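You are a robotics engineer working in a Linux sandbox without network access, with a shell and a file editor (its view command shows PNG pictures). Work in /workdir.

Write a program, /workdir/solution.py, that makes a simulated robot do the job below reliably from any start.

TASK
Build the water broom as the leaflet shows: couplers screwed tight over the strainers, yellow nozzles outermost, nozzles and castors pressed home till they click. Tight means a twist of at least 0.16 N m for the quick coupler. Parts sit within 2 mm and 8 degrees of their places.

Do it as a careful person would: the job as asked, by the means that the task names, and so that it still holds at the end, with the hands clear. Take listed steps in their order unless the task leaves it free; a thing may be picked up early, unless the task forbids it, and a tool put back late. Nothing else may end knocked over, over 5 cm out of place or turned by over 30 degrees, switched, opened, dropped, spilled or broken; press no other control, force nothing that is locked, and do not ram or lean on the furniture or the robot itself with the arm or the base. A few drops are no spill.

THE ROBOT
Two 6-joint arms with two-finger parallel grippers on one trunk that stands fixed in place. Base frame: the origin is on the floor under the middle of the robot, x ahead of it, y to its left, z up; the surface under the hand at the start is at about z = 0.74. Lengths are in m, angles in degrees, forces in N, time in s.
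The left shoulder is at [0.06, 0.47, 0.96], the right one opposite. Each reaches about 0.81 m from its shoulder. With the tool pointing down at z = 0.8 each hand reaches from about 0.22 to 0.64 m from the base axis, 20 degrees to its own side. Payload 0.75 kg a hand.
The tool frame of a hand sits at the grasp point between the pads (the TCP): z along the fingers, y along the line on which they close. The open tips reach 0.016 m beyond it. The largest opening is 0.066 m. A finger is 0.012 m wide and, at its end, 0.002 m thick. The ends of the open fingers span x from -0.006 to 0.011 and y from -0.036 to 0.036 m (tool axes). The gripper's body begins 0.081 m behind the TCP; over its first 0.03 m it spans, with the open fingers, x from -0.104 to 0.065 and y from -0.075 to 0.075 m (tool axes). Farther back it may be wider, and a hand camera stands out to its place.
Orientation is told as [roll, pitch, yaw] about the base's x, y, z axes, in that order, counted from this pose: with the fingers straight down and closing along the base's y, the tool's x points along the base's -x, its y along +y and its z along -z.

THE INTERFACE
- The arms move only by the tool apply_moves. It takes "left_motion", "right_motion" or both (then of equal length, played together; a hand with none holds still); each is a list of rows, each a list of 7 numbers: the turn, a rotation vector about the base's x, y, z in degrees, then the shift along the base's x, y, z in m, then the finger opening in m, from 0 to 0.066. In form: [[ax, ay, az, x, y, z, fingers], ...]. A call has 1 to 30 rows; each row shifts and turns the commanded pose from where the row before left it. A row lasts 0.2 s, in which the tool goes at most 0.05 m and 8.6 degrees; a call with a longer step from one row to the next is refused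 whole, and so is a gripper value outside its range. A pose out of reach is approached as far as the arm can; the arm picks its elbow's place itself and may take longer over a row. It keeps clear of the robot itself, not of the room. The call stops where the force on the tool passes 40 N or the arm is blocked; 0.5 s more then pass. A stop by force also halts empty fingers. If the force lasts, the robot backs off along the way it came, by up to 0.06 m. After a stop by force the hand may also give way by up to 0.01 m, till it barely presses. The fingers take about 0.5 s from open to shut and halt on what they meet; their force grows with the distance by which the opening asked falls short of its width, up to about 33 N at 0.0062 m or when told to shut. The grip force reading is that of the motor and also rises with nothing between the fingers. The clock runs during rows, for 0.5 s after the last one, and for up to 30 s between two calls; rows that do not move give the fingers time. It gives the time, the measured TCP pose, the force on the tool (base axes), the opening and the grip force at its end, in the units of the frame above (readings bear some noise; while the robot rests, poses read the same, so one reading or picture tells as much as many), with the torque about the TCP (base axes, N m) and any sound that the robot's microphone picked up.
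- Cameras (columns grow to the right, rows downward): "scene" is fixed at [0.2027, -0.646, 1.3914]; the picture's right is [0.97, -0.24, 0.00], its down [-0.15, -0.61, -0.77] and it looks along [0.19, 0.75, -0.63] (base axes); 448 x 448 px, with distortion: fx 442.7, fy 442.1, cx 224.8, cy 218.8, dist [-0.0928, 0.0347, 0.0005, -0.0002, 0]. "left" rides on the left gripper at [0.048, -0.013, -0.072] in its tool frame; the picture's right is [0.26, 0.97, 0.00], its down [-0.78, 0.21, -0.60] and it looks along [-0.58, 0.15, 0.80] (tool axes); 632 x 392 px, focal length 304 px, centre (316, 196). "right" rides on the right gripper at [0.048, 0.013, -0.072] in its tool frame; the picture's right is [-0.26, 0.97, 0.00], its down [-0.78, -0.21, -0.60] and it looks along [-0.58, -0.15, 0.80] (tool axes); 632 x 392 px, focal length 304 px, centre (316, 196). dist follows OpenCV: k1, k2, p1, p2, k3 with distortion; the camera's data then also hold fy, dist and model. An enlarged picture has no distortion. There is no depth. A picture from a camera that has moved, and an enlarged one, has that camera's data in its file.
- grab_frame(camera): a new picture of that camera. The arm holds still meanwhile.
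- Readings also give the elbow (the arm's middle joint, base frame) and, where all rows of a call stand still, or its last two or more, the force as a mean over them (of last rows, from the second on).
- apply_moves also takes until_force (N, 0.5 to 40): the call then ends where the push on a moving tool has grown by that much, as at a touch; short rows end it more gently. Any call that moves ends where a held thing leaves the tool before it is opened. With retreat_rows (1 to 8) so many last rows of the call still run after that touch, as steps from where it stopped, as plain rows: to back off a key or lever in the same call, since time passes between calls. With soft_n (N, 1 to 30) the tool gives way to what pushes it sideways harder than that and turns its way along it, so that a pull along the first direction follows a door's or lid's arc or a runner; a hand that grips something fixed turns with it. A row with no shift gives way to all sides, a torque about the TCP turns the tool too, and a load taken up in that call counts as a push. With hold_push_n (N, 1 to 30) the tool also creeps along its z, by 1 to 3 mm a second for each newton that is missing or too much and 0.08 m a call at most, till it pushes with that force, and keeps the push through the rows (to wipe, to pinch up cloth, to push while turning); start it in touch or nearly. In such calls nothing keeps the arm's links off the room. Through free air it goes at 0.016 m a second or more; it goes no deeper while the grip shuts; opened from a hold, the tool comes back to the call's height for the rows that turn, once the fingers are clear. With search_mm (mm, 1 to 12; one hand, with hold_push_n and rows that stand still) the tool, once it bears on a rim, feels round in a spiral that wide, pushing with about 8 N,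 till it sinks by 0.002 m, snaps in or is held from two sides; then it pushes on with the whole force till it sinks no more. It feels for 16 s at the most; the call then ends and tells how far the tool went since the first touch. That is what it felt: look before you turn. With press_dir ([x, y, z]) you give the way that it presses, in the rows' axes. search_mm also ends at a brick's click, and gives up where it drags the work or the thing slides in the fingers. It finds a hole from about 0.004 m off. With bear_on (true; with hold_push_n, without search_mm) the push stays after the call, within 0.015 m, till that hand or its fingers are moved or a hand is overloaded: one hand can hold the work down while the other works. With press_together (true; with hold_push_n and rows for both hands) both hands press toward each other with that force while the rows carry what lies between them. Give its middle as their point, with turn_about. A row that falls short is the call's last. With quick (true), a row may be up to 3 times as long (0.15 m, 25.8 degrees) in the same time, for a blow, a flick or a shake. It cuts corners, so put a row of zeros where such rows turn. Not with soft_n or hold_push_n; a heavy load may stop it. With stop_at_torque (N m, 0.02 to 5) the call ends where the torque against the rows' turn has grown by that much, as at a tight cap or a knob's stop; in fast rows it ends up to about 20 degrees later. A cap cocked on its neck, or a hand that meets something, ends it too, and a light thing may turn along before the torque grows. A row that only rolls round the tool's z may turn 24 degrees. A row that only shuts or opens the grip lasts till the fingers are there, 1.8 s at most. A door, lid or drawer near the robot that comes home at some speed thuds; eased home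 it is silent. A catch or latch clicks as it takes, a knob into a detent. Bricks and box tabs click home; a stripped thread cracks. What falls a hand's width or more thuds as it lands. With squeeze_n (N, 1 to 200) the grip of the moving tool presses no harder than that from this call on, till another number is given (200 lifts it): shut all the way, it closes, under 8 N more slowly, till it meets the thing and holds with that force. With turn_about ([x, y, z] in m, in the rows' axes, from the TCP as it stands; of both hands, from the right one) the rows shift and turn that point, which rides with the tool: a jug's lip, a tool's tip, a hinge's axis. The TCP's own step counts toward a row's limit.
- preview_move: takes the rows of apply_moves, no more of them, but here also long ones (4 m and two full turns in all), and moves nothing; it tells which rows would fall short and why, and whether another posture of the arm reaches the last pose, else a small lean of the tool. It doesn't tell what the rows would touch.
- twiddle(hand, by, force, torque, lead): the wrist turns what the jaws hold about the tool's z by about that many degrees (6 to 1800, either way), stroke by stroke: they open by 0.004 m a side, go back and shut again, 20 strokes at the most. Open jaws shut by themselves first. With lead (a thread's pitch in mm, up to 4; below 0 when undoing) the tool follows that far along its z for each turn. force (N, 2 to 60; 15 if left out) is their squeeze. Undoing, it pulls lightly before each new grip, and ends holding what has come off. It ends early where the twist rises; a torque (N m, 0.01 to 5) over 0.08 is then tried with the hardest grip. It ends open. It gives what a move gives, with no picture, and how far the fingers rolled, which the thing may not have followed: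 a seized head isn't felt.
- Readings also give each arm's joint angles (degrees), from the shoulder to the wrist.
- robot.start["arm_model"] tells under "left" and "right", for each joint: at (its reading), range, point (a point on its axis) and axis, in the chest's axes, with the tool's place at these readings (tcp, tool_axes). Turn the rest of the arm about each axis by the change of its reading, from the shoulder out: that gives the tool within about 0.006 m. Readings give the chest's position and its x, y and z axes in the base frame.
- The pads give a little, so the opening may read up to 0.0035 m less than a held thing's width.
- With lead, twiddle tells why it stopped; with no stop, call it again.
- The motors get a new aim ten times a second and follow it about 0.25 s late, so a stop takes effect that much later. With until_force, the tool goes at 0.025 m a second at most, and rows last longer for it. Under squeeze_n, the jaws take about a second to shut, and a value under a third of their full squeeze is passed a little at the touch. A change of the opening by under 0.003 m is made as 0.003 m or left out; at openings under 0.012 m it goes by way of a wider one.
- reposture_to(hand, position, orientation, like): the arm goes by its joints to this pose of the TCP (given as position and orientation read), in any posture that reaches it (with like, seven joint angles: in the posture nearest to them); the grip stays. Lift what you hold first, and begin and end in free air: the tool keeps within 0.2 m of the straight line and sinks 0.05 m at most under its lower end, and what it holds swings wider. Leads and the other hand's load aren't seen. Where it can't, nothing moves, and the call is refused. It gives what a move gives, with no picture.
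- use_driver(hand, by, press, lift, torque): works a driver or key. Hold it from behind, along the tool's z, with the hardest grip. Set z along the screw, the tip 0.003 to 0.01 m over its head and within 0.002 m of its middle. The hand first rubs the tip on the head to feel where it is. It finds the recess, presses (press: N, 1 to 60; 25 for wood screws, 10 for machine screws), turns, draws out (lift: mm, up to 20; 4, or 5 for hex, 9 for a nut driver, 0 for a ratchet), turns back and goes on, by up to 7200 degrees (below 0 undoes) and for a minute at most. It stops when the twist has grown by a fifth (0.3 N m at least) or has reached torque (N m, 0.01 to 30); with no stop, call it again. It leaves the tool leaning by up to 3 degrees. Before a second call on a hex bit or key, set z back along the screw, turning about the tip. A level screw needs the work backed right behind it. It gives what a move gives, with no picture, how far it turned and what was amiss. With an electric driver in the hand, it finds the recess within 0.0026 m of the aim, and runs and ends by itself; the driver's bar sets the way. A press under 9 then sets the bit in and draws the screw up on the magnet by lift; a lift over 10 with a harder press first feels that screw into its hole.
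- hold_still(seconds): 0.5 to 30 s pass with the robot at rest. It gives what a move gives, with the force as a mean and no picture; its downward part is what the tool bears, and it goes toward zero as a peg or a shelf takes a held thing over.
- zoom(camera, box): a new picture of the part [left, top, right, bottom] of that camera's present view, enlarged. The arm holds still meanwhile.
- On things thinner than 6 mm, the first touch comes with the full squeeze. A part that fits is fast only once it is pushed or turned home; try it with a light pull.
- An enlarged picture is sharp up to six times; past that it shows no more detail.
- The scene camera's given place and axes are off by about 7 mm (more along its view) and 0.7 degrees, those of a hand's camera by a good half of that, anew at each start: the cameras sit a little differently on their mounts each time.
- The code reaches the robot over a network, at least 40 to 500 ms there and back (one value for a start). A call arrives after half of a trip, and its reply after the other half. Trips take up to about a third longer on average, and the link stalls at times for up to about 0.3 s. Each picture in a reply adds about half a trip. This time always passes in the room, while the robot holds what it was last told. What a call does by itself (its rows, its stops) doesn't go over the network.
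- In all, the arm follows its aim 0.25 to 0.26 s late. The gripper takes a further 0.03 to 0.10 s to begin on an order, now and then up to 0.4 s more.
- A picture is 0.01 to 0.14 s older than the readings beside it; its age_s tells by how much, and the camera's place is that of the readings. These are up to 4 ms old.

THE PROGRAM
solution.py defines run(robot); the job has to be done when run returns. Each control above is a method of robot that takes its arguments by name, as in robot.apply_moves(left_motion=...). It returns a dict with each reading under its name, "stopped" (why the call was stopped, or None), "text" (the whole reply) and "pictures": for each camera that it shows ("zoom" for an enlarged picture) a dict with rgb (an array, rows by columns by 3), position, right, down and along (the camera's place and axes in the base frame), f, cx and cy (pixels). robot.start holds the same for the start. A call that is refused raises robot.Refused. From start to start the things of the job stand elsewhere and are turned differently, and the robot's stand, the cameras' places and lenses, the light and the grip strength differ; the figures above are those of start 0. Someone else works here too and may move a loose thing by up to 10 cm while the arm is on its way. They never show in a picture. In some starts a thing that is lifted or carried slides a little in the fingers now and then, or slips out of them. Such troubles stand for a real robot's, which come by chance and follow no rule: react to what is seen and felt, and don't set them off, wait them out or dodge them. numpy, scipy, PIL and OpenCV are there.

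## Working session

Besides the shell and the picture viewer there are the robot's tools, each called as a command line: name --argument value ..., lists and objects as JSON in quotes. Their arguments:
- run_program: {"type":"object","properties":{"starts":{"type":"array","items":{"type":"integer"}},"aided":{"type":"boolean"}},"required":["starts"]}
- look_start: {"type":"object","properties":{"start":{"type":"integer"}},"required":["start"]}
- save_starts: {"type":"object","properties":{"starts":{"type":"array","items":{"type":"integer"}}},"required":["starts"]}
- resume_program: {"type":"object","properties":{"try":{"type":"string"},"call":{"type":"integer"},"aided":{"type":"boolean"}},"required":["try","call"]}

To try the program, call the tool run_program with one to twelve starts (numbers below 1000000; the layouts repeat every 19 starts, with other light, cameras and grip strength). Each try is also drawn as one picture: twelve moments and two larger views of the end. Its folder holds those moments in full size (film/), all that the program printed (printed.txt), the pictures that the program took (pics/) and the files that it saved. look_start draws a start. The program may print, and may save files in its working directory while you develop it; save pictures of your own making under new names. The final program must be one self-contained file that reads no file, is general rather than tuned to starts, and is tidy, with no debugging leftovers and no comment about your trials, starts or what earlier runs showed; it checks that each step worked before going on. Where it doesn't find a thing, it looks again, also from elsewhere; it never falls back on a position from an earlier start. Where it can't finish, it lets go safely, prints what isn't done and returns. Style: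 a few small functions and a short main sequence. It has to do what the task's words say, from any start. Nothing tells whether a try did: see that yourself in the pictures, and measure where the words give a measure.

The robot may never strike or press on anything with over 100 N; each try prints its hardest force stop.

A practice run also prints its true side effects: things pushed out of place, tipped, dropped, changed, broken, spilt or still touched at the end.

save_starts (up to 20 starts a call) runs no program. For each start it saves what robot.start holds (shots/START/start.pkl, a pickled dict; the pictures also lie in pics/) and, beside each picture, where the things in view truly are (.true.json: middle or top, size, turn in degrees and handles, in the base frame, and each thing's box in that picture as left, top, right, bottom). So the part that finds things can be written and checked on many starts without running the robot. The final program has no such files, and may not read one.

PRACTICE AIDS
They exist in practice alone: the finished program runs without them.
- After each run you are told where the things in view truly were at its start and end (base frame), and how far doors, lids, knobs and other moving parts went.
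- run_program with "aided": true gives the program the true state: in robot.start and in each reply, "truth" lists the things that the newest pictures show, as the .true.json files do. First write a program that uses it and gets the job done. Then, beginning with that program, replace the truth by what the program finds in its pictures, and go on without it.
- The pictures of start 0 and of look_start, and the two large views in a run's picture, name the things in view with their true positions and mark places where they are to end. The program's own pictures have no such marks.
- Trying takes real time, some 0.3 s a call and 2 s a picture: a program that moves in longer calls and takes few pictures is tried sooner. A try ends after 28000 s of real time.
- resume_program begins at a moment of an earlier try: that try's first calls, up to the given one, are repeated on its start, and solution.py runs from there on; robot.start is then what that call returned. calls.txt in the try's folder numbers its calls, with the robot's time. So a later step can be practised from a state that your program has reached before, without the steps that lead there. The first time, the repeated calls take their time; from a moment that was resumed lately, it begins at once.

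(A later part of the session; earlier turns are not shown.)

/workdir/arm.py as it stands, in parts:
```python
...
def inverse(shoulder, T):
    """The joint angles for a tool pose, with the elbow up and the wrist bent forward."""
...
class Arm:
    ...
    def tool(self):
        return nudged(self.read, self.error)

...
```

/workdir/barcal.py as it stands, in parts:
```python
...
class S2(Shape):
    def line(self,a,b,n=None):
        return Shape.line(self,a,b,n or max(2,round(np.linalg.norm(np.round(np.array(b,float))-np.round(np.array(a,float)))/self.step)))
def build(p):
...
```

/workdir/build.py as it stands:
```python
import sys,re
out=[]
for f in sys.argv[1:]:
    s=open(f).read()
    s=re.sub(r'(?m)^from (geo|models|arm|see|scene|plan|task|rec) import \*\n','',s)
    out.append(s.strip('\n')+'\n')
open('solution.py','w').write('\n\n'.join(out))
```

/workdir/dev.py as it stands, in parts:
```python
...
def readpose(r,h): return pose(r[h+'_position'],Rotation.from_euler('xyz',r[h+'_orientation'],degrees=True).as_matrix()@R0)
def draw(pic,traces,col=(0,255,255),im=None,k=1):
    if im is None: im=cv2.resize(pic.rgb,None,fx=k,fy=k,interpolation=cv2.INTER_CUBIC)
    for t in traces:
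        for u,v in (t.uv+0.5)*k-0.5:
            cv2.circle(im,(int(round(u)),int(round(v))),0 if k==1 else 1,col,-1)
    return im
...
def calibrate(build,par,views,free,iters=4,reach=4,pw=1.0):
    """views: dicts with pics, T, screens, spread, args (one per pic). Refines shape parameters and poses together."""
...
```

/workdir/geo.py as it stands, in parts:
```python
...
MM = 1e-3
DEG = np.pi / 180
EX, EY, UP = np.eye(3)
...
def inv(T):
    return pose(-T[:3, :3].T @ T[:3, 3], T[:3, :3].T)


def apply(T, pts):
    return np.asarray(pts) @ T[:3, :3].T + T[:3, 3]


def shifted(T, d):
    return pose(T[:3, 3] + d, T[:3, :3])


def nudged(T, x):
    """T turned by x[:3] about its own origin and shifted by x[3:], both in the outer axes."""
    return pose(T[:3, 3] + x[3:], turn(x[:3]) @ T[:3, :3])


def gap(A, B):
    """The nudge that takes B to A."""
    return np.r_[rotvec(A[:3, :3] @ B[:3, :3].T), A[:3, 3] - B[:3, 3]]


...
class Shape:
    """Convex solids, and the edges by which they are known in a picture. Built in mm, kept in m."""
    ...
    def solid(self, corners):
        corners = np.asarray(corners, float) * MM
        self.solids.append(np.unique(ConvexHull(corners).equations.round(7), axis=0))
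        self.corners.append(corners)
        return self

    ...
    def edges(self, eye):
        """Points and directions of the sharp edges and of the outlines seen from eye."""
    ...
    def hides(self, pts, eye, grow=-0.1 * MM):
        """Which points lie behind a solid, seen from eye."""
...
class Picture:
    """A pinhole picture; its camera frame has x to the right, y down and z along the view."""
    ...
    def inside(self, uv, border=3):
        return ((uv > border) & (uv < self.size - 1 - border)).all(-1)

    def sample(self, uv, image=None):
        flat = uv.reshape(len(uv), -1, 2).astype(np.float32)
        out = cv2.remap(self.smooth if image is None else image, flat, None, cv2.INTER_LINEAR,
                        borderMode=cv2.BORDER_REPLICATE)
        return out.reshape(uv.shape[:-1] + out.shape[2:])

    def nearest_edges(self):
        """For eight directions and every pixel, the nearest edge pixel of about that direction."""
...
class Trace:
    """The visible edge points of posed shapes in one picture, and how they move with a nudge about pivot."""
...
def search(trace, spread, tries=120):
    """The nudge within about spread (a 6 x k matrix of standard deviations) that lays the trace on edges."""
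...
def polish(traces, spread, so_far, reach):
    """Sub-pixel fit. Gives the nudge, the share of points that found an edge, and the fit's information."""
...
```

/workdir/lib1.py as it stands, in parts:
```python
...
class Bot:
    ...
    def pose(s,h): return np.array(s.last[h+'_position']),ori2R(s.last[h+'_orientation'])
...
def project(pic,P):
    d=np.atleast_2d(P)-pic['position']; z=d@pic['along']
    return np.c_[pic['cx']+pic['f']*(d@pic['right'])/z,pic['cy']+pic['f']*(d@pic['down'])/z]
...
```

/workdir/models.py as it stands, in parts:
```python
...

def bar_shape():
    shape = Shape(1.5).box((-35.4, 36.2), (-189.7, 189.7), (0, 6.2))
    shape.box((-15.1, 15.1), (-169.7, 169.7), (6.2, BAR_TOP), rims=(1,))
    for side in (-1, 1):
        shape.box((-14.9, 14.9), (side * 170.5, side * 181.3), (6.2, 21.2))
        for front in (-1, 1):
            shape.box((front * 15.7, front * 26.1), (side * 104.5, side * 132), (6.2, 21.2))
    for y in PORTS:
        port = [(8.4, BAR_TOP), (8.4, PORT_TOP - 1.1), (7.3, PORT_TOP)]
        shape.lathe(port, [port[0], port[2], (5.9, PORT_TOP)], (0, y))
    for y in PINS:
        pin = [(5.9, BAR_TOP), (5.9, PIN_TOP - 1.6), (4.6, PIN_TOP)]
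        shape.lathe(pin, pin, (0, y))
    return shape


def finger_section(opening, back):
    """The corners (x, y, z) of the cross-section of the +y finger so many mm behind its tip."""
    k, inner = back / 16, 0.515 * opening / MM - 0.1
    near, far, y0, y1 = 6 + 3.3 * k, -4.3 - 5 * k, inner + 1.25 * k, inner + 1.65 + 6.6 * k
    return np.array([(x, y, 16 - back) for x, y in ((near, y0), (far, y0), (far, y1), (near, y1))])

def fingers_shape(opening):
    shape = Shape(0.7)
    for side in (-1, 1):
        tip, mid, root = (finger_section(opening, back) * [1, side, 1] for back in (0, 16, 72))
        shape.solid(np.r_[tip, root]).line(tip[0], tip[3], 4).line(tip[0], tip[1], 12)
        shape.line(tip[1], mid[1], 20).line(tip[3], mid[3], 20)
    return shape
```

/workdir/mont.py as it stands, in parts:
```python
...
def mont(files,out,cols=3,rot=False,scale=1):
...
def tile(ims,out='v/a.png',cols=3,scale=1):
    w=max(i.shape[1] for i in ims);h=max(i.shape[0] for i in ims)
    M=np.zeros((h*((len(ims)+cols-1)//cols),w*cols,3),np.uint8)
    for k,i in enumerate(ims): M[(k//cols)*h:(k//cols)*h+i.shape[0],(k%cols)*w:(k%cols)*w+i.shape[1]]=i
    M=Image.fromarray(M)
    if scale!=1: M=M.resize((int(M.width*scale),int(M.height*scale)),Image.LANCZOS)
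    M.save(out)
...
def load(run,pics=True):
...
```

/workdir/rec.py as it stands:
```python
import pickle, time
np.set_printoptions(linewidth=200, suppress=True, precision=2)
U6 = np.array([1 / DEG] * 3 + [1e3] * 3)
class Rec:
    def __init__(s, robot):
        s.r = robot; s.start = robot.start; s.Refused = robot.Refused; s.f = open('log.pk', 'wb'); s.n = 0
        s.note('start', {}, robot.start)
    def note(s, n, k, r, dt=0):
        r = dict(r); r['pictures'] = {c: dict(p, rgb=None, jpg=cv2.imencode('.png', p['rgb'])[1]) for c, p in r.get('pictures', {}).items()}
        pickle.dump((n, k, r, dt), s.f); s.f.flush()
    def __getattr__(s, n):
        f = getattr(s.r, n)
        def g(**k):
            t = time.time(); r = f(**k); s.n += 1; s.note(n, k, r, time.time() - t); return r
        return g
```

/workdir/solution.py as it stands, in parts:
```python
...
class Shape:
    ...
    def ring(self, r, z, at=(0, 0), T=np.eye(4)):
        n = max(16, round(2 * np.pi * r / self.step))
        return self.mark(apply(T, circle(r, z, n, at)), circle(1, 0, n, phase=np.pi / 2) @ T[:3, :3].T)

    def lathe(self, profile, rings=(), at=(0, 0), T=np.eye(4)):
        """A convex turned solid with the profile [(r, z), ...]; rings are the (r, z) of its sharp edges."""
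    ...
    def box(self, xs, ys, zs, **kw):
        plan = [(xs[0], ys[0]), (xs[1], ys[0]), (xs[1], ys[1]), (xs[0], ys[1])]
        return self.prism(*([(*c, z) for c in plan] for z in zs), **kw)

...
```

```bash
cd /workdir; cat > an3.py <<'EOF'
from dev import *
from arm import *
import sys
def track(run):
    L=load(run,False); st=L[0][2]; cmd={h:readpose(st,h) for h in ('left','right')}; out=[]
    for n,k,r,dt in L[1:]:
        if n!='apply_moves': continue
        h='left' if 'left_motion' in k else 'right'; sh=np.array([.06,.47 if h=='left' else -.47,.96]); cs=[]
        for row in k[h+'_motion']: cmd[h]=nudged(cmd[h],np.array(row[:6])*([DEG]*3+[1]*3)); cs.append(inverse(sh,cmd[h])/DEG)
        out.append((h,np.array(cs),inverse(sh,readpose(r,h))/DEG,dt))
    return out
if __name__=='__main__':
  for run in sys.argv[1:]:
    o=track(run); print(run,'mean dt',np.mean([x[3] for x in o]))
    for a,b in list(zip(o,o[1:]))[-30:]:
        c=b[1][-1] if len(b[1])<3 or not np.allclose(b[1][-2],b[1][-3]) else b[1][-2]
        print('dcmd',c-a[1][-1],'dq',b[2]-a[2],'lag',c-b[2],np.round(b[2][[1,4]]))
EOF
python3 an3.py 009_start3 | cut -c1-170
```

```text
009_start3 mean dt 1.5291450553470187
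dcmd [ 0.01 -0.22  0.02 -1.76  0.49  2.66] dq [ 0.04 -0.15 -0.05 -1.46  0.37  1.74] lag [-0.99 -1.35 -0.58  4.02 -0.51 -3.82] [31. 20.]
dcmd [ 0.   -0.    0.01  0.24  0.3   0.12] dq [-0.13 -0.02 -0.19  0.36  0.51  0.26] lag [-0.86 -1.33 -0.38  3.91 -0.72 -3.95] [31. 20.]
dcmd [-0.01  0.01 -0.03  1.22  0.11 -2.68] dq [-0.04 -0.07 -0.    1.44  0.27 -2.55] lag [-0.83 -1.26 -0.4   3.69 -0.89 -4.09] [31. 21.]
dcmd [ 0.01  0.    0.01 -0.35 -0.56  1.44] dq [ 0.03 -0.   -0.03 -0.56 -0.53  0.98] lag [-0.84 -1.25 -0.36  3.9  -0.91 -3.63] [31. 20.]
dcmd [-1.68  5.24 -0.6   0.57 -3.45 -2.37] dq [-1.63  3.75 -0.08 -0.9  -3.48  0.02] lag [-0.89  0.24 -0.88  5.38 -0.89 -6.02] [35. 17.]
dcmd [ 0.01  0.01  0.01 -1.73 -1.17  2.65] dq [-0.02  0.07 -0.26 -0.8  -1.02  1.16] lag [-0.86  0.19 -0.61  4.44 -1.04 -4.53] [35. 16.]
dcmd [-0.   -0.01  0.   -0.6   0.68  0.29] dq [ 0.02  0.04 -0.06 -0.94  0.72  0.56] lag [-0.89  0.14 -0.55  4.78 -1.08 -4.8 ] [35. 16.]
dcmd [-0.01  0.01 -0.02  1.06 -0.49 -1.57] dq [-0.07  0.    0.03  1.17 -0.55 -1.67] lag [-0.83  0.15 -0.59  4.66 -1.02 -4.69] [35. 16.]
dcmd [ 0.01 -0.01  0.02 -0.76  0.47  1.91] dq [-0.02  0.01 -0.02 -0.09  0.15  0.78] lag [-0.8   0.13 -0.55  3.99 -0.7  -3.56] [35. 16.]
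dcmd [-1.88 -1.79 -0.51  7.    0.94 -8.95] dq [-1.87 -0.35 -0.5   6.35  1.22 -7.66] lag [-0.8  -1.31 -0.55  4.64 -0.99 -4.85] [35. 17.]
dcmd [ 0.01  0.01 -0.   -0.8  -0.93  1.36] dq [ 0.02 -0.03 -0.16 -1.71 -0.79  1.99] lag [-0.81 -1.26 -0.4   5.55 -1.13 -5.49] [35. 16.]
dcmd [-0.01 -0.01 -0.01  1.46  0.91 -2.34] dq [-0.02 -0.07  0.08  2.85  0.44 -3.25] lag [-0.8  -1.19 -0.49  4.16 -0.66 -4.58] [35. 17.]
dcmd [ 0.01  0.    0.01 -1.86 -0.39  2.5 ] dq [ 0.02 -0.07 -0.03 -3.36 -0.39  3.37] lag [-0.8  -1.13 -0.45  5.66 -0.66 -5.45] [34. 16.]
dcmd [-0.    0.   -0.01  1.97  0.84 -2.46] dq [ 0.    0.01 -0.05  3.25  1.08 -3.55] lag [-0.81 -1.14 -0.4   4.37 -0.9  -4.36] [34. 17.]
dcmd [  1.77  -5.29   4.39  30.99  13.54 -44.78] dq [  1.09  -5.63   4.01  33.34  12.1  -46.96] lag [-0.13 -0.79 -0.02  2.01  0.54 -2.18] [29. 30.]
dcmd [-1.64  4.62 -5.07 -1.24  1.23 -0.18] dq [-1.13  3.29 -3.83 -0.99  1.02  0.01] lag [-0.64  0.53 -1.25  1.76  0.76 -2.37] [32. 31.]
dcmd [-0.    0.01 -0.01  1.04 -0.61 -1.51] dq [ 0.    0.01 -0.08  0.63 -0.09 -0.86] lag [-0.35 -0.11 -0.78  2.33  0.08 -2.57] [32. 30.]
dcmd [-0.    0.01 -0.01  0.34 -0.4  -0.59] dq [-0.05 -0.04  0.09  0.29 -0.54 -0.22] lag [-0.3  -0.06 -0.87  2.22  0.36 -2.48] [32. 30.]
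dcmd [-0.    0.   -0.01  0.34  0.35 -0.66] dq [ 0.05 -0.   -0.06  0.31  0.04 -0.46] lag [-0.35 -0.06 -0.81  2.09  0.8  -2.21] [32. 30.]
dcmd [ 0.   -0.01  0.01 -0.6   0.34  1.03] dq [-0.05  0.05 -0.11 -0.49  0.62  1.06] lag [-0.3  -0.12 -0.68  1.83  0.36 -1.8 ] [32. 31.]
dcmd [ 1.85 -3.11  7.5   1.29 -4.84 -1.43] dq [ 1.58 -2.5   6.73  1.16 -4.72 -1.35] lag [-0.04 -0.73  0.09  2.12  0.1  -2.34] [30. 26.]
dcmd [ 0.   -0.01  0.01 -1.05  0.6   1.77] dq [ 0.02 -0.07  0.17 -0.96  0.46  1.78] lag [-0.35 -0.03 -0.46  1.85  0.38 -1.86] [30. 26.]
dcmd [-0.    0.01 -0.01  0.4  -0.4  -1.06] dq [-0.01 -0.03  0.04  0.12 -0.21 -0.78] lag [-0.35  0.01 -0.52  2.29  0.05 -2.6 ] [30. 26.]
dcmd [ 0.01 -0.    0.01  0.32 -0.29  0.57] dq [ 0.03  0.05 -0.07  0.52 -0.54  0.22] lag [-0.37 -0.05 -0.44  1.93  0.45 -1.79] [30. 26.]
dcmd [-0.   -0.    0.   -0.8   0.65  0.65] dq [-0.03  0.01  0.06 -0.84  0.75  0.23] lag [-0.35 -0.06 -0.5   1.82  0.51 -1.81] [30. 26.]
dcmd [ 1.96  2.01  1.81  0.88 -3.6   0.86] dq [ 1.76  1.28  1.48  0.47 -3.39  0.83] lag [-0.14  0.67 -0.17  2.38  0.16 -2.24] [31. 23.]
dcmd [ 0.   -0.    0.   -0.44 -0.46  0.65] dq [ 0.01 -0.01  0.03  0.06 -0.47 -0.21] lag [-0.45  0.04 -0.62  1.74  0.33 -1.82] [31. 22.]
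dcmd [ 0.   -0.    0.   -0.6   0.24  0.97] dq [ 0.01 -0.    0.   -0.6  -0.01  0.56] lag [-0.46  0.04 -0.62  1.87  0.74 -1.85] [31. 22.]
dcmd [ 0.   -0.    0.01  0.21  0.24  0.51] dq [ 0.01 -0.   -0.04 -0.42  0.41  0.48] lag [-0.47  0.05 -0.58  2.66  0.43 -2.28] [31. 23.]
dcmd [-0.    0.   -0.01  0.58 -0.38 -0.81] dq [ 0.    0.02 -0.08 -0.03 -0.05 -0.05] lag [-0.48  0.03 -0.51  3.13 -0.04 -3.51] [31. 23.]
```

```bash
cd /workdir; python3 -c "
from dev import *
ims=[]
L=load('009_start6')
ims=[list(e[2]['pictures'].values())[0]['rgb'] for e in L if e[0]=='grab_frame']
tile(ims[:9],cols=3)"
```

```text
(no output)
```

View /workdir/v/a.png

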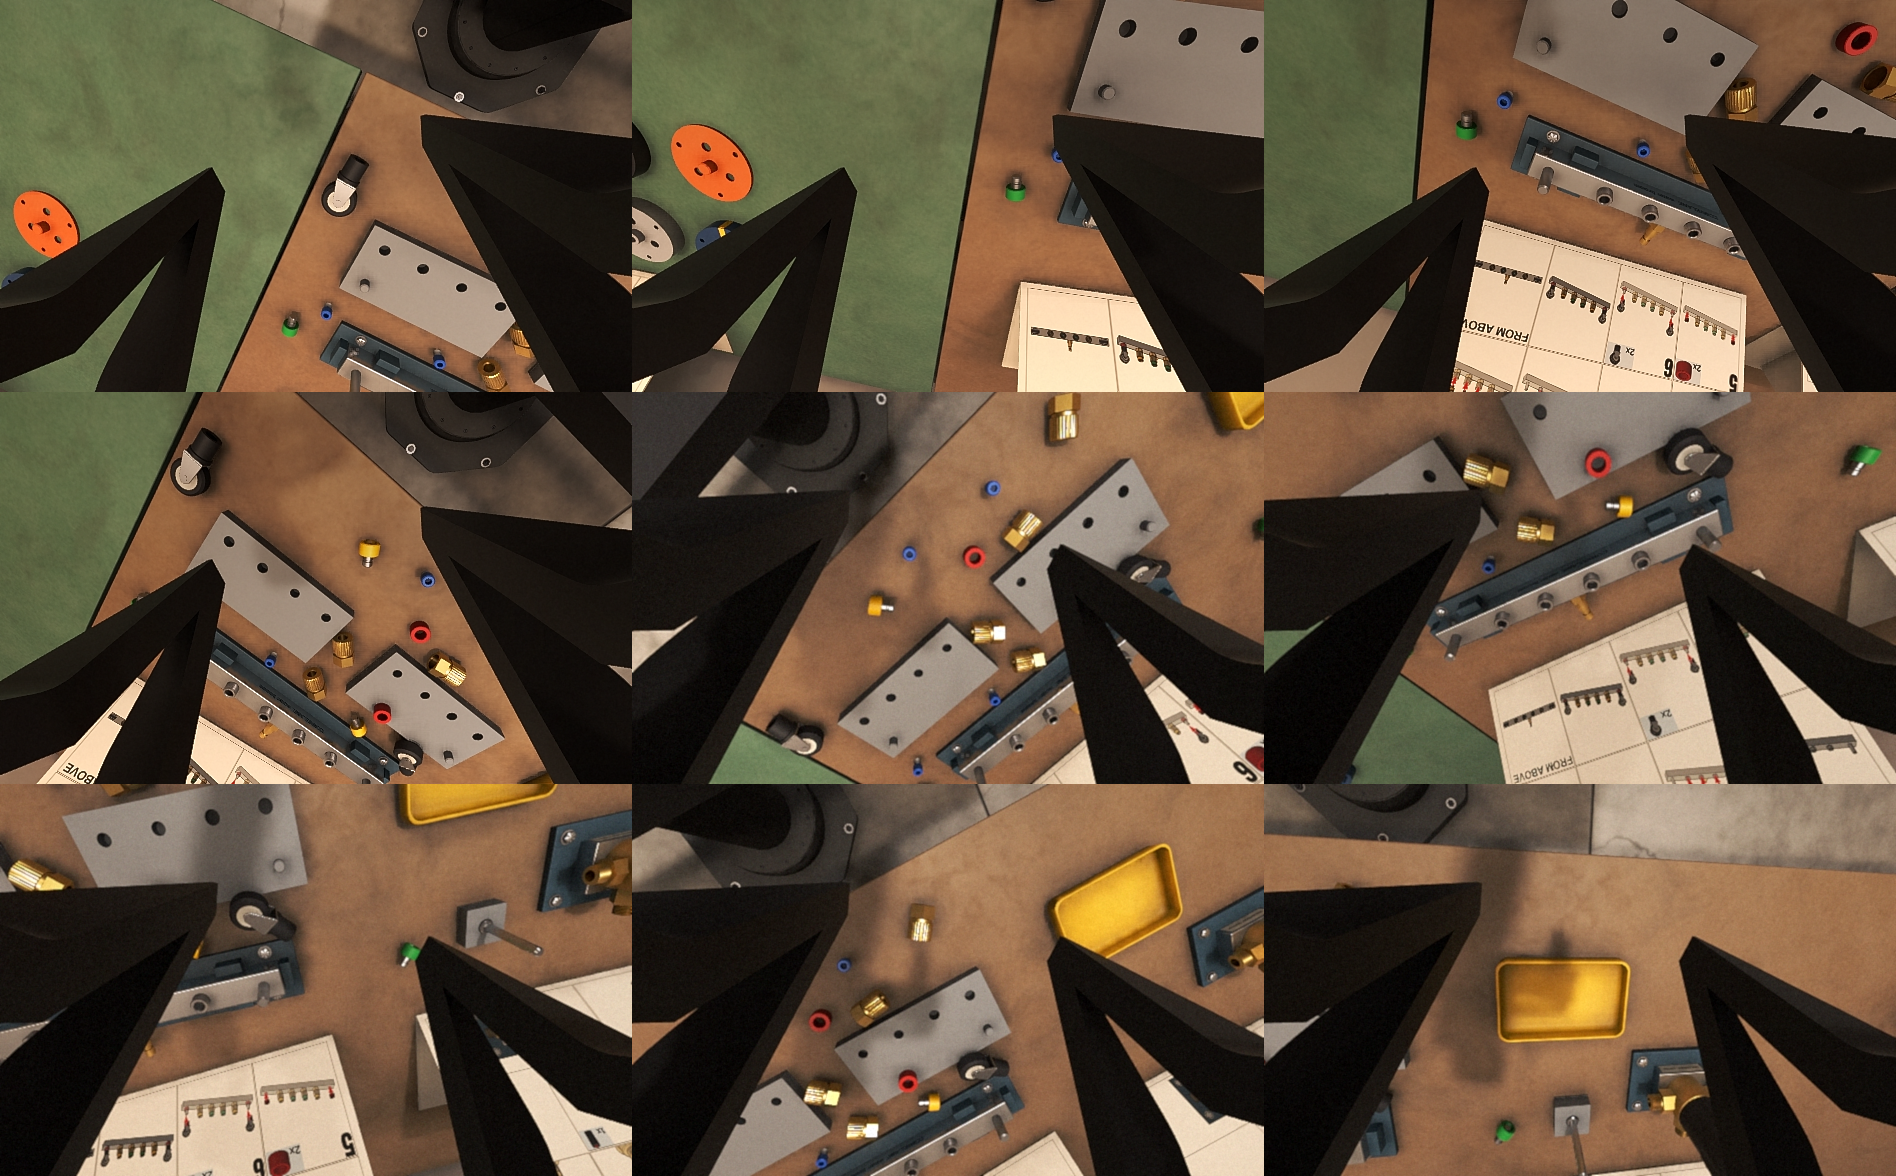

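```bash
cd /workdir; cat > see.py <<'EOF'
from arm import *


def spread(turning, shifting):
    return np.diag(np.r_[np.ones(3) * turning * DEG, np.ones(3) * shifting * MM])


def fit(pics, things, T, freedom, screens=(), rough=True, reaches=(6, 3)):
    """Fits things, posed relative to T in the camera's frame, to the pictures' edges.
    Gives the pose, the share of edge points that were found, their number, and the fit's information."""
    def traces(x):
        moved = nudged(T, x)
        found = [Trace(pic, [(s, moved @ A) for s, A in things], moved[:3, 3], screens) for pic in pics]
        return [t for t in found if len(t.uv) >= 10]

    x, share, information = np.zeros(6), 0.0, np.zeros((6, 6))
    for reach in [None] * rough + list(reaches):
        seen = traces(x)
        if not seen:
            return T, 0.0, 0, information
        if reach is None:
            x = search(seen[-1], freedom)
        else:
            step, share, information = polish(seen, freedom, x, reach)
            x = x + step
    return nudged(T, x), share, sum(len(t.uv) for t in seen), information


def find_mount(pic, told, opening):
    """Where the camera truly sits on the gripper, from its view of the fingertips."""
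    fingers = [(fingers_shape(opening), np.eye(4))]
    fits = [fit([pic], fingers, shifted(inv(told), np.array([dx, dy, 0]) * MM), spread(0.1, 3))
            for dx in (-4, 0, 4) for dy in (-4, 0, 4)]
    return inv(max(fits, key=lambda f: f[1])[0])


def likeliest(pic, camera, shape, T, shifts, yaws, free, count, sigma=3.0):
    """Of the poses T turned about the vertical by one of yaws and moved by one of shifts, the count that lie
    best on the picture's edges. free marks the pixels that the fingers do not hide."""
    found = []
    for yaw in yaws:
        turned = nudged(T, np.r_[UP * yaw, 0, 0, 0])
        eye = apply(inv(turned), camera[:3, 3])
        pts, dirs = shape.edges(eye)
        keep = np.flatnonzero(~shape.hides(pts, eye))
        keep = keep[::len(keep) // 200 + 1]
        seen = inv(camera) @ turned
        pts, dirs = apply(seen, pts[keep]), dirs[keep] @ seen[:3, :3].T
        along = pic.project(pts + dirs * MM) - pic.project(pts)
        way = np.rint(np.arctan2(along[:, 0], -along[:, 1]) * 8 / np.pi).astype(int) % 8
        uv = pic.project(pts.astype(np.float32) + (shifts @ camera[:3, :3])[:, None].astype(np.float32))
        u, v = np.moveaxis(np.clip(np.rint(uv).astype(int), 0, pic.size - 1), 2, 0)
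        far = ((pic.nearest_edges()[way, v, u] - uv) ** 2).sum(2)
        score = ((np.exp(-far / (2 * sigma ** 2)) - 0.3) * (free[v, u] & pic.inside(uv))).mean(1)
        found += [(score[k], shifted(turned, shifts[k])) for k in np.argsort(-score)[:40]]
    best = []
    for score, T in sorted(found, key=lambda f: -f[0]):
        if len(best) < count and all(np.abs(gap(T, B) / spread(20, 15).diagonal()).max() > 1 for B in best):
            best.append(T)
    return best


def unhidden(pic, mount, opening):
    """The pixels that the fingers do not hide."""
    free = np.ones(pic.rgb.shape[:2], np.uint8)
    for corners in fingers_shape(opening).corners:
        outline = cv2.convexHull(pic.project(apply(inv(mount), corners)).astype(np.int32))
        cv2.fillConvexPoly(free, outline, 0)
    return cv2.erode(free, np.ones((9, 9), np.uint8)) > 0


def grid(xs, ys, step):
    x, y = np.meshgrid(np.arange(*xs, step), np.arange(*ys, step))
    return np.c_[x.ravel(), y.ravel(), 0 * x.ravel()]


def swaying(point, pivot, turning, shifting):
    """How a thing at point seems to move when the camera is turned about pivot and shifted."""
    freedom = spread(turning, shifting)
    freedom[3:, :3] = np.cross(np.eye(3), point - pivot).T * turning * DEG
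    return freedom
EOF
cat > t1.py <<'EOF'
from dev import draw,tile,load,readpose,pickle,np
from see import *
import time
BAR=bar_shape(); I=np.eye(4); res={}
for s in range(10):
    L=load(f'009_start{s}'); st=L[0][2]; G=[(e[1]['camera'],Picture(e[2]['pictures'][e[1]['camera']])) for e in L if e[0]=='grab_frame']
    out={}
    for h,i in (('right',2),('left',5)):
        t0=time.time(); p0=Picture(st['pictures'][h]); told=inv(readpose(st,h))@p0.read; M=find_mount(p0,told,0.066)
        pic=G[i][1]; tool=pic.read@inv(told); C=tool@M; scr=[(fingers_shape(0.066),inv(M),MM)]
        c=likeliest(pic,C,BAR,pose((0.57,0.07,0.74)),grid((-0.1,0.1),(-0.2,0.2),0.005),np.arange(-9,10,3)*DEG,unhidden(pic,M,0.066),4)
        fits=[fit([pic],[(BAR,I)],inv(C)@T,spread(3,6),scr) for T in c]; f=max(fits,key=lambda f:(f[1]-0.3)*f[2])
        print(s,h,'mount',gap(M,told)[3:]*1e3,[(round(float(f[1]),2),f[2]) for f in fits],gap(C@f[0],pose((0,0,0.74)))*([1/DEG]*3+[1e3]*3),round(time.time()-t0,1))
        out[h]=(told,M,C@f[0],tool)
    res[s]=out
pickle.dump(res,open('t1.pkl','wb'))
EOF
python3 t1.py
```

```text
0 right mount [ 1.47  2.13 -4.41] [(0.91, 713), (0.64, 885), (0.86, 700), (0.65, 745)] [ -1.46  -2.15   0.61 555.32  -5.45   1.9 ] 1.3
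0 left mount [ 1.17 -4.26 -1.86] [(0.87, 644), (0.62, 807), (0.54, 835), (0.87, 641)] [  2.47  -2.44  -1.7  552.98  -1.51  -0.92] 1.1
1 right mount [ 3.18  1.19 -2.75] [(0.88, 516), (0.49, 758), (0.65, 490), (0.56, 654)] [ -0.19  -2.01  -2.19 562.25  96.37   6.16] 1.1
1 left mount [-5.04 -3.61 -0.05] [(0.88, 1075), (0.83, 1052), (0.64, 1108), (0.63, 859)] [  4.57  -3.09  -0.83 562.91 110.44   3.33] 1.3
2 right mount [-4.24  1.72 -3.15] [(0.74, 674), (0.66, 698), (0.46, 1008), (0.56, 829)] [ -1.92  -1.88   1.09 565.91  23.26 -11.36] 1.2
2 left mount [-2.88  1.79 -1.45] [(0.84, 807), (0.64, 776), (0.66, 680), (0.55, 999)] [ -4.26  -0.26  -0.45 542.81  19.28  11.6 ] 1.3
3 right mount [ 0.86 -2.69 -3.61] [(0.89, 772), (0.62, 961), (0.89, 771), (0.72, 659)] [ -1.82  -2.51   0.07 559.12  -9.12   0.47] 1.2
3 left mount [-7.47  0.53 -2.39] [(0.88, 735), (0.75, 751), (0.88, 738), (0.69, 617)] [ -2.14   1.9    1.83 542.23 -11.81   4.74] 1.2
4 right mount [-6.22  2.45 -4.51] [(0.9, 743), (0.63, 938), (0.76, 732), (0.74, 755)] [  0.53   0.45  -1.65 546.8   -4.12   2.73] 1.3
4 left mount [-4.92 -4.19 -6.42] [(0.81, 719), (0.6, 719), (0.53, 911), (0.8, 721)] [  0.32  -3.51   3.15 566.18  -7.89   4.05] 1.2
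5 right mount [-4.21 -2.75 -2.01] [(0.88, 396), (0.89, 410), (0.82, 384), (0.82, 389)] [ -0.31  -1.4    1.61 544.72 156.03   6.39] 1.1
5 left mount [-6.18  2.85 -2.51] [(0.85, 1113), (0.64, 1074), (0.73, 954), (0.86, 1114)] [  1.81   0.39   0.43 549.1  154.38   2.63] 1.3
6 right mount [-1.66 -0.43  2.23] [(0.92, 600), (0.65, 724), (0.91, 603), (0.52, 888)] [  3.05   3.5    3.35 573.77  63.54   3.35] 1.2
6 left mount [-6.02 -0.67  0.88] [(0.86, 849), (0.74, 818), (0.65, 757), (0.64, 870)] [ -3.98   2.24   0.89 589.71  28.66   1.41] 1.3
7 right mount [-2.06 -0.68  1.49] [(0.84, 810), (0.69, 798), (0.65, 696), (0.59, 1004)] [  1.34   0.48  -3.99 549.29  -5.01   5.64] 1.3
7 left mount [-3.45  1.97 -2.64] [(0.85, 737), (0.65, 620), (0.85, 733), (0.57, 915)] [ -0.07   1.05  -0.65 541.69  -4.57   1.73] 1.2
8 right mount [ 0.17 -0.67 -5.99] [(0.81, 425), (0.81, 421), (0.82, 438), (0.59, 388)] [ -2.73  -0.94  -0.94 557.79 132.19  -6.77] 1.0
8 left mount [-4.27  0.88 -1.09] [(0.89, 1141), (0.73, 1023), (0.64, 1021), (0.89, 1140)] [  1.44  -2.5   -0.73 559.48 143.82   7.18] 1.2
9 right mount [-4.91 -1.31 -4.51] [(0.87, 657), (0.87, 663), (0.68, 536), (0.71, 639)] [  0.35  -0.27  -7.25 575.52  83.05   3.39] 1.1
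9 left mount [-3.08 -3.76  1.78] [(0.87, 1035), (0.7, 833), (0.61, 1127), (0.88, 1036)] [  0.7   -0.65   1.41 550.74  98.97   3.05] 1.2
```

```bash
cd /workdir; cat > t2.py <<'EOF'
from dev import draw,tile,load,readpose,pickle,np
from see import *
res=pickle.load(open('t1.pkl','rb')); BAR=bar_shape(); I=np.eye(4); ims=[]; V={}
X,Y=np.meshgrid(np.arange(0.25,-0.35,-0.0015),np.arange(0.6,-0.35,-0.0015),indexing='ij')
for s in range(10):
    L=load(f'009_start{s}'); G=[(e[1]['camera'],Picture(e[2]['pictures'][e[1]['camera']])) for e in L if e[0]=='grab_frame']
    acc=np.zeros(X.shape+(3,),np.uint8); best=np.zeros(X.shape); B=pose(res[s]['left'][2][:3,3]*[1,1,0]+[0,0,.74]); V[s]=[]
    for h,pic in G:
        told,M,Bs,tool0=res[s][h]; E=gap(B@inv(Bs)@tool0,tool0); C=nudged(pic.read@inv(told),E)@M; scr=[(fingers_shape(0.066),inv(M),MM)]
        T=inv(C)@B; f=fit([pic],[(BAR,I)],T,swaying(T[:3,3],inv(M)[:3,3],0.7,3),scr)
        if f[1]>0.75 and f[2]>200: T=f[0]
        V[s].append((pic,T,scr,f[1],f[2],h,E,gap(B@inv(T)@inv(M),pic.read@inv(told))))
        P=apply(T,np.dstack([X,Y,X*0+0.017])); uv=pic.project(P); free=unhidden(pic,M,0.066)
        ok=pic.inside(uv)&(pic.sample(uv,free.astype(np.uint8))>0); w=ok*(f[2]+50)/np.linalg.norm(P,axis=2)**4
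        m=w>best; acc[m]=pic.sample(uv)[m]; best=np.maximum(best,w)
    acc[::67,::3]=(0,255,255); acc[::3,::67]=(0,255,255)
    ims.append(acc)
tile(ims[:9],cols=3)
for s in (0,6):
    for v in V[s]: print(v[5],round(v[3],2),v[4],(v[7]-v[6])*([1/DEG]*3+[1e3]*3))
for s in V:
    for v in V[s]: v[0].nearest=None
pickle.dump(V,open('t2.pkl','wb'))
EOF
python3 t2.py
```

```text
right 0.92 521 [-0.37 -0.22 -0.25  0.72  1.27 -0.04]
right 0.87 202 [ 0.05 -0.52  0.01 -1.2   0.93 -0.6 ]
right 0.91 714 [ 0.03  0.06  0.02  0.22 -0.13  0.1 ]
right 0.92 441 [-0.64 -0.05  0.03 -0.17 -0.96  1.96]
left 0.9 380 [ 0.61  0.2  -0.08  1.03  2.62  1.27]
left 0.87 643 [-0.07  0.01 -0.03 -0.05  0.24  0.26]
left 0.8 214 [-0.17 -0.93 -0.22 -0.98 -0.37 -1.35]
left 0.88 524 [ 0.46 -0.26  0.39  1.08 -1.1  -0.52]
left 0.0 0 [ 0.  0. -0.  0. -0. -0.]
left 0.9 271 [ 0.37 -1.55  0.49 -1.12 -4.72 -2.84]
right 0.92 273 [-1.68 -1.04  1.27  2.16 -2.29  1.27]
right 0.38 83 [ 0.  0.  0.  0. -0. -0.]
right 0.92 603 [-0.04 -0.01 -0.05 -0.23  0.26  0.19]
right 0.85 465 [ 0.02 -1.27  0.21  3.08  0.78  4.27]
left 0.83 361 [-0.72 -0.76 -0.39  3.34 -0.91  2.26]
left 0.85 852 [ 0.08  0.07  0.04  0.16 -0.44  0.32]
left 0.82 406 [ 0.42  1.23 -0.28  0.2   0.53 -1.2 ]
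left 0.83 417 [ 0.34 -0.13 -0.92  1.45  0.07  1.12]
left 0.37 61 [-0.  0. -0.  0. -0.  0.]
left 0.0 0 [-0.  0. -0. -0. -0.  0.]
```

View /workdir/v/a.png

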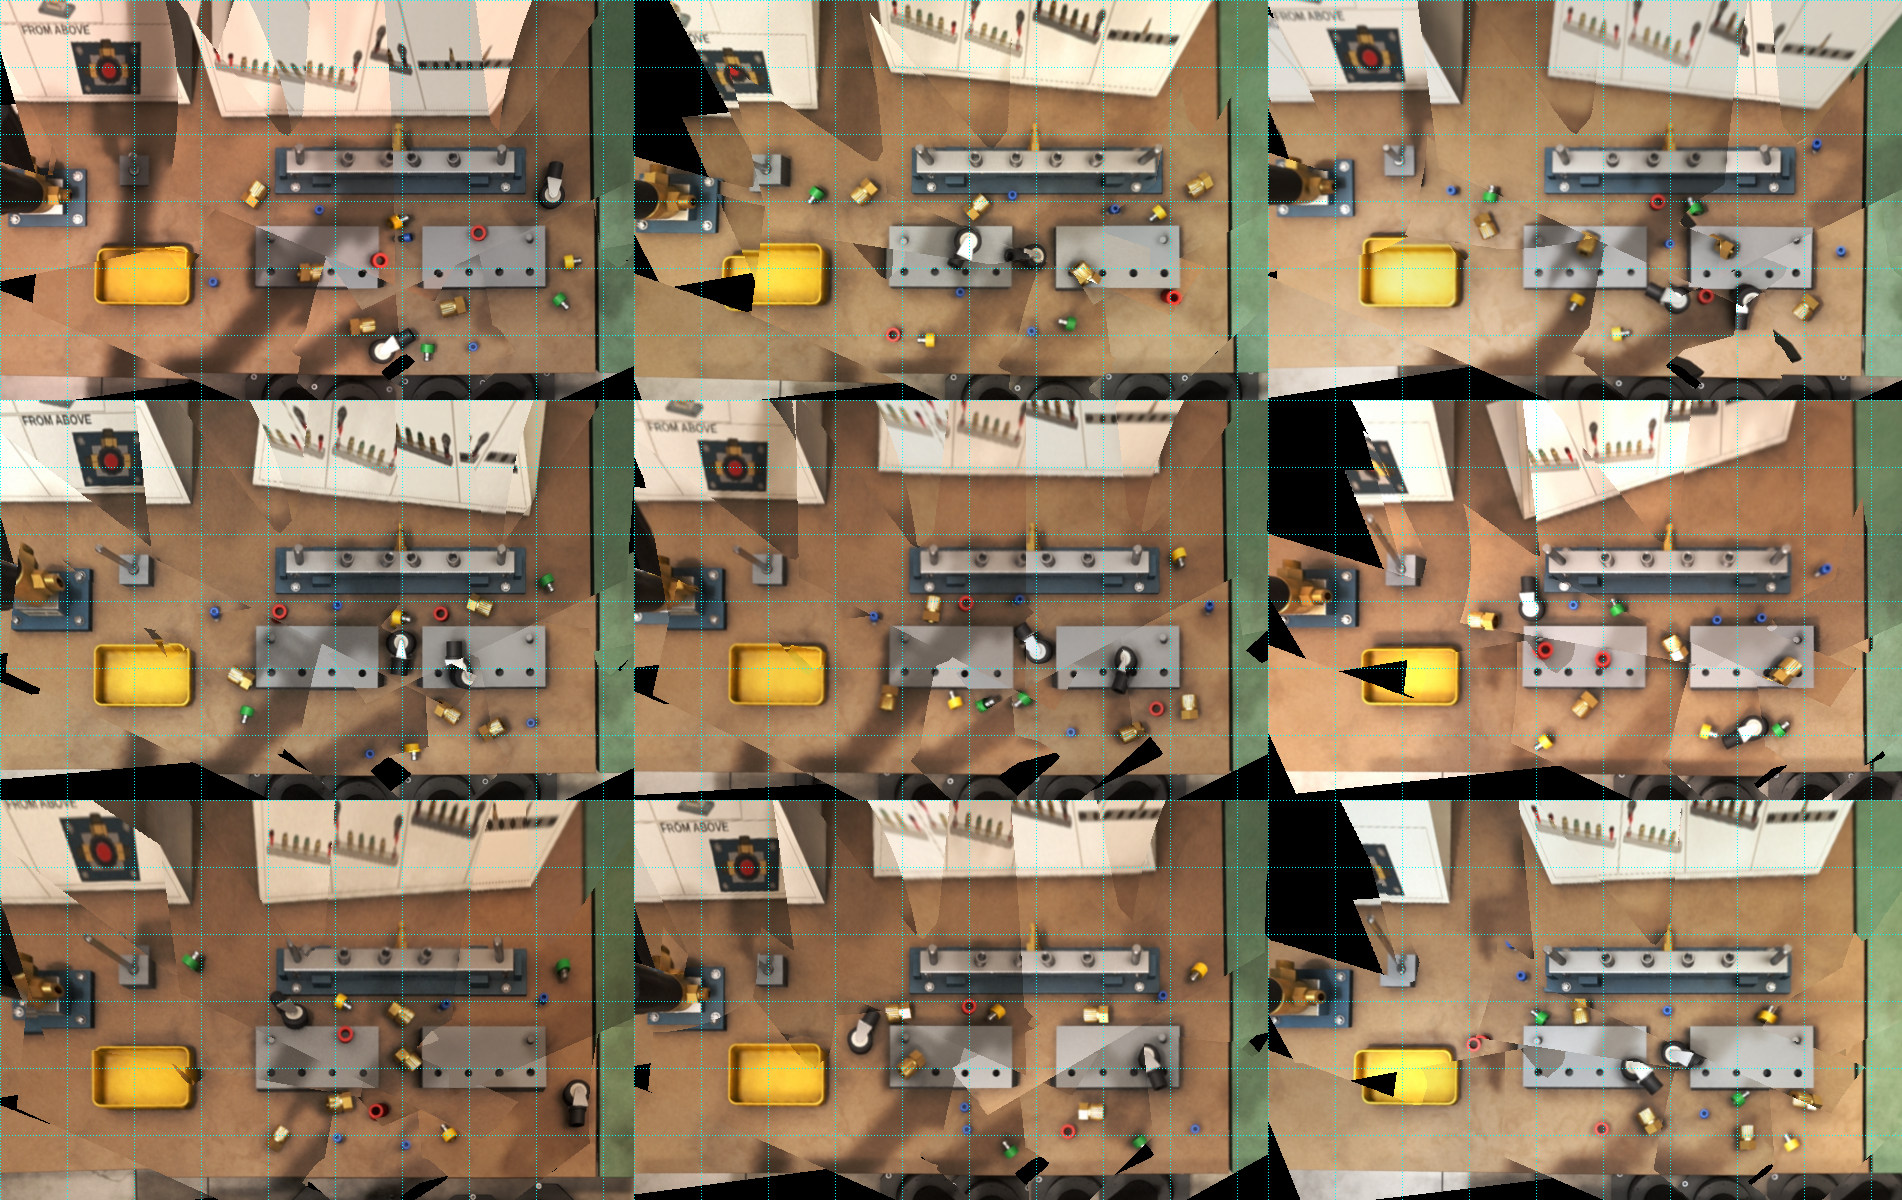

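```bash
cd /workdir
cat > t3.py <<'EOF'
from dev import *
from see import *
from barcal import S2
V=pickle.load(open('t2.pkl','rb'))
def bench(p):
    s=bar_shape(); s.__class__=S2
    for sg,k in ((-1,'r'),(1,'l')):
        s.box((p['x0'],p['x1']),(p[k+'y0'],p[k+'y1']),(0,p['z']))
        for j in range(4): s.ring(p['hr'],p['z'],(p['hx'],p[k+'h0']+j*p['hp']))
        s.lathe([(p['nr'],p['z']),(p['nr'],p['nz']-1.5),(p['nr']-1.5,p['nz'])],[(p['nr'],p['z']),(p['nr'],p['nz']-1.5)],(p['nx'],p[k+'ny']))
    s.box((p['sx0'],p['sx1']),(p['sy0'],p['sy1']),(0,p['sz']))
    for a,b in (((p['dx0'],325),(p['dx0'],440)),((p['dx1'],325),(p['dx1'],440)),((-200,p['dy0']),(-135,p['dy0'])),((-200,p['dy1']),(-135,p['dy1']))): s.line((*a,24),(*b,24))
    return s
P=dict(x0=-179,x1=-89,ly0=34,ly1=217,ry0=-217,ry1=-34,z=17,hr=6,hx=-157,lh0=57,rh0=-194,hp=46,nr=6,nz=31,nx=-111,lny=194,rny=-194,sx0=-25,sx1=15,sy0=380,sy1=420,sz=18,dx0=-208,dx1=-122,dy0=315,dy1=455)
views=[dict(pics=[v[0]],T=v[1],screens=v[2],spread=swaying(v[1][:3,3],np.array([0,0,.09]),1,3)) for s in (0,3,4,7) for v in V[s] if v[3]>0.75]
for r in (7,5,3): calibrate(bench,P,views,list(P),iters=3,reach=r,pw=0.2)
tile([draw(v['pics'][0],[Trace(v['pics'][0],[(bench(P),v['T'])],v['T'][:3,3],v['screens'])]) for v in (views[1],views[5],views[6],views[7])],cols=2)
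EOF
time python3 t3.py | tail -2
```

```text
x0=-180.72(0.05) x1=-88.18(0.04) ly0=32.54(0.06) ly1=217.46(0.08) ry0=-217.72(0.08) ry1=-32.36(0.06) z=15.37(0.08) hr=4.80(0.03) hx=-158.60(0.06) lh0=56.35(0.10) rh0=-194.42(0.13) hp=46.13(0.05) nr=5.09(0.04) nz=26.59(0.21) nx=-110.46(0.08) lny=194.30(0.11) rny=-194.37(0.11) sx0=-26.14(0.17) sx1=18.25(0.26) sy0=378.36(0.22) sy1=423.05(0.32) sz=16.83(0.43) dx0=-207.44(0.16) dx1=-121.42(0.11) dy0=315.45(0.15) dy1=452.91(0.29) | scores [0.94 0.85 0.9  0.93 0.92 0.88 0.86 0.91 0.85 0.91 0.86 0.92 0.94 0.92 0.88 0.85 0.92 0.9  0.88 0.91 0.9  0.81 0.83 0.81 0.82 0.86 0.83 0.86 0.84 0.89 0.87 0.84 0.91]
x0=-180.73(0.05) x1=-88.46(0.04) ly0=32.84(0.06) ly1=217.06(0.08) ry0=-217.13(0.08) ry1=-32.66(0.06) z=16.07(0.08) hr=5.13(0.03) hx=-158.59(0.06) lh0=56.19(0.10) rh0=-194.17(0.14) hp=46.04(0.05) nr=4.89(0.05) nz=27.59(0.22) nx=-110.44(0.08) lny=194.16(0.11) rny=-194.20(0.11) sx0=-26.78(0.17) sx1=16.97(0.26) sy0=376.95(0.22) sy1=420.87(0.32) sz=19.93(0.40) dx0=-207.17(0.16) dx1=-121.59(0.11) dy0=314.90(0.15) dy1=452.57(0.30) | scores [0.94 0.89 0.9  0.93 0.91 0.89 0.88 0.9  0.89 0.94 0.86 0.91 0.95 0.93 0.88 0.85 0.93 0.91 0.87 0.9  0.9  0.83 0.84 0.84 0.85 0.84 0.84 0.87 0.85 0.9  0.87 0.86 0.91]
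real	0m14.583s
user	0m25.224s
sys	0m0.414s
```

View /workdir/v/a.png

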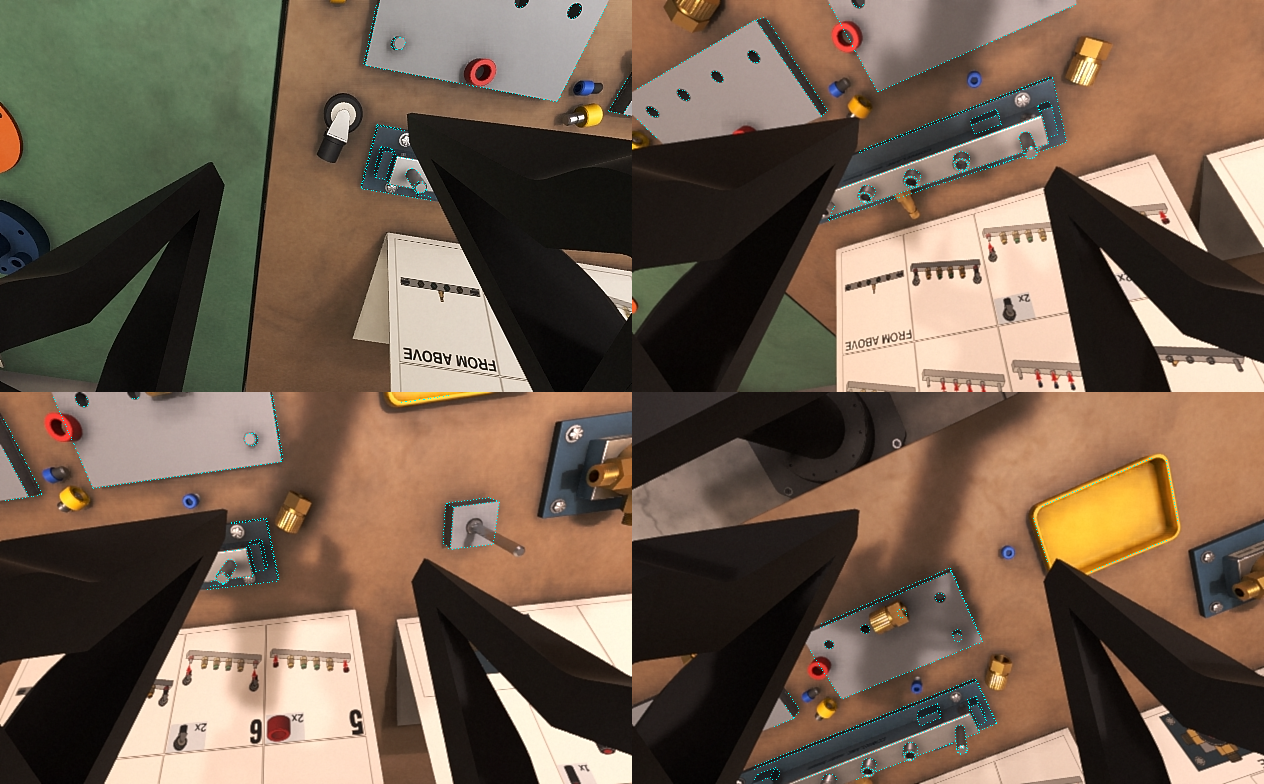

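```bash
cd /workdir; python3 - <<'EOF'
s=open('models.py').read()
s=s.replace('''def bar_shape():
    shape =''','''def bench_shape():
    """The bar in its fixture and what stands round it. The origin is on the table under the bar's middle."""
    shape =''')
s=s.replace('''        shape.lathe(pin, pin, (0, y))
    return shape
''','''        shape.lathe(pin, pin, (0, y))
    for side in (-1, 1):
        shape.box((-180.8, -88.7), (side * 33, side * 217), (0, 17))
        shape.lathe([(5, 17), (5, 29)], [(5, 17)], (-110.5, side * 194))
        for y in (56, 102, 148, 194):
            shape.ring(5.3, 17, (-158.6, side * y))
    shape.box((-27, 17), (377, 421), (0, 20))
    return shape
''')
s+='''

def surroundings_shape():
    """Room to stay out of: scrap dish, piston, valve, brass inlet and leaflets."""
    shape = Shape()
    for xs, ys, top in (((-212, -117), (310, 458), 28), ((-15, 5), (389, 409), 110), ((-110, 10), (465, 620), 150),
                        ((15, 60), (-10, 10), 32), ((70, 400), (-300, 700), 290)):
        shape.solid([(x, y, z) for x in xs for y in ys for z in (0, top)])
    return shape
'''
open('models.py','w').write(s)
EOF
cat > t4.py <<'EOF'
from dev import *
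from see import *
V=pickle.load(open('t2.pkl','rb'))
C={}
for s in range(10):
    L=load(f'009_start{s}',False); truth=L[0][2]['truth']; bar=None
    for e in L:
        for t in e[2].get('truth',[]):
            if t['name']=='spray bar': bar=t
    allt={tuple(t['centre']):t for e in L for t in e[2].get('truth',[])}
    print(s,len(truth),bar and (bar['centre'],bar['yaw'],bar['size']),[(t['name'][-7:],t['tilt']) for t in truth if t['tilt'] not in (0,88,90,92)])
    for t in allt.values():
        if t not in truth and s in (0,7): print('   ',t['name'],t['centre'],t['size'],t['yaw'],t['foot_top_z'])
EOF
python3 t4.py; python3 - <<'EOF'
import pickle,json
for s in range(10,19):
    T=pickle.load(open(f'/workdir/shots/{s}/start.pkl','rb')).get('truth') or [t for c in ('scene','left','right') for t in json.load(open(f'/workdir/shots/{s}/pics/000_{c}.true.json'))['things']]
    print(s,sorted({(t['name'][-7:],t['tilt']) for t in T if t['tilt'] not in (0,88,90,92) or (t['name'][-7:] in('trainer',' spacer') and t['tilt']) or (t['name'][-7:] not in('trainer',' spacer') and not t['tilt'])}))
EOF
```

```text
0 16 None []
1 16 None [(' castor', 114)]
2 16 ([0.572, 0.045, 0.777], -90.0, [0.34, 0.076, 0.059]) [(' castor', 76)]
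3 16 None []
4 16 None [(' spacer', 180)]
5 16 None []
6 16 None [(' castor', 75)]
7 16 None [('coupler', 89)]
8 16 None [(' castor', 119)]
9 16 None [(' castor', 100)]
10 [(' castor', 84), ('coupler', 89)]
11 [('trainer', 90)]
12 [('trainer', 180)]
13 []
14 [('coupler', 0)]
15 []
16 [(' spacer', 24), (' spacer', 90)]
17 [(' castor', 110), ('coupler', 50)]
18 []
```

```bash
cd /workdir; cat > t5.py <<'EOF'
from dev import *
from see import *
V=pickle.load(open('t2.pkl','rb')); BENCH=bench_shape(); I=np.eye(4)
BARS={0:(.552,-.005),1:(.552,.095),2:(.552,.045),3:(.552,-.005),4:(.552,-.005),5:(.552,.145),6:(.602,.045),7:(.552,-.005),8:(.552,.145),9:(.552,.095)}
ims=[]
for s,i in ((0,3),(6,4),(6,3),(5,5),(8,7),(2,2)):
    pic,T,scr=V[s][i][:3]
    l=np.log(pic.smooth+6); 
    g=grid((-0.29,0.04),(-0.27,0.3),0.01); uv=pic.project(apply(T,g)); free=unhidden(pic,inv(scr[0][1]),0.066)
    uv=uv[pic.inside(uv)]; uv=uv[pic.sample(uv,free.astype(np.uint8))>0]; c=pic.sample(uv,l); c=c[c[:,0]-c[:,2]>np.median(c[:,0]-c[:,2])-0.05]
    ref=np.median(c,0); d=l-ref; print(np.exp(ref)-6)
    rg=d[...,0]-d[...,1]; gb=d[...,1]-d[...,2]
    im=np.zeros_like(pic.rgb)+(pic.rgb.mean(2,keepdims=True)*0.4).astype(np.uint8)
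    im[gb>0.2]=(120,80,0); im[gb>0.3]=(200,140,0); im[gb>0.9]=(255,255,0); im[rg>0.5]=(255,0,0); im[(rg<-1.1)&(gb>-0.1)]=(0,255,0); im[gb<-0.85]=(0,80,255)
    im[(d.max(2)<-0.5)&(d[...,0]<-1.0)&(abs(gb+0.35)<0.3)&(abs(rg+0.3)<0.3)&free]=(255,0,255)
    ims.append(im)
tile(ims,cols=3)
EOF
python3 t5.py
```

```text
[141.82 106.89  77.5 ]
[148.19 102.84  71.2 ]
[147.01  96.79  62.27]
[173.18 136.45  97.88]
[175.69 137.02  97.88]
[158.78 119.55  88.05]
```

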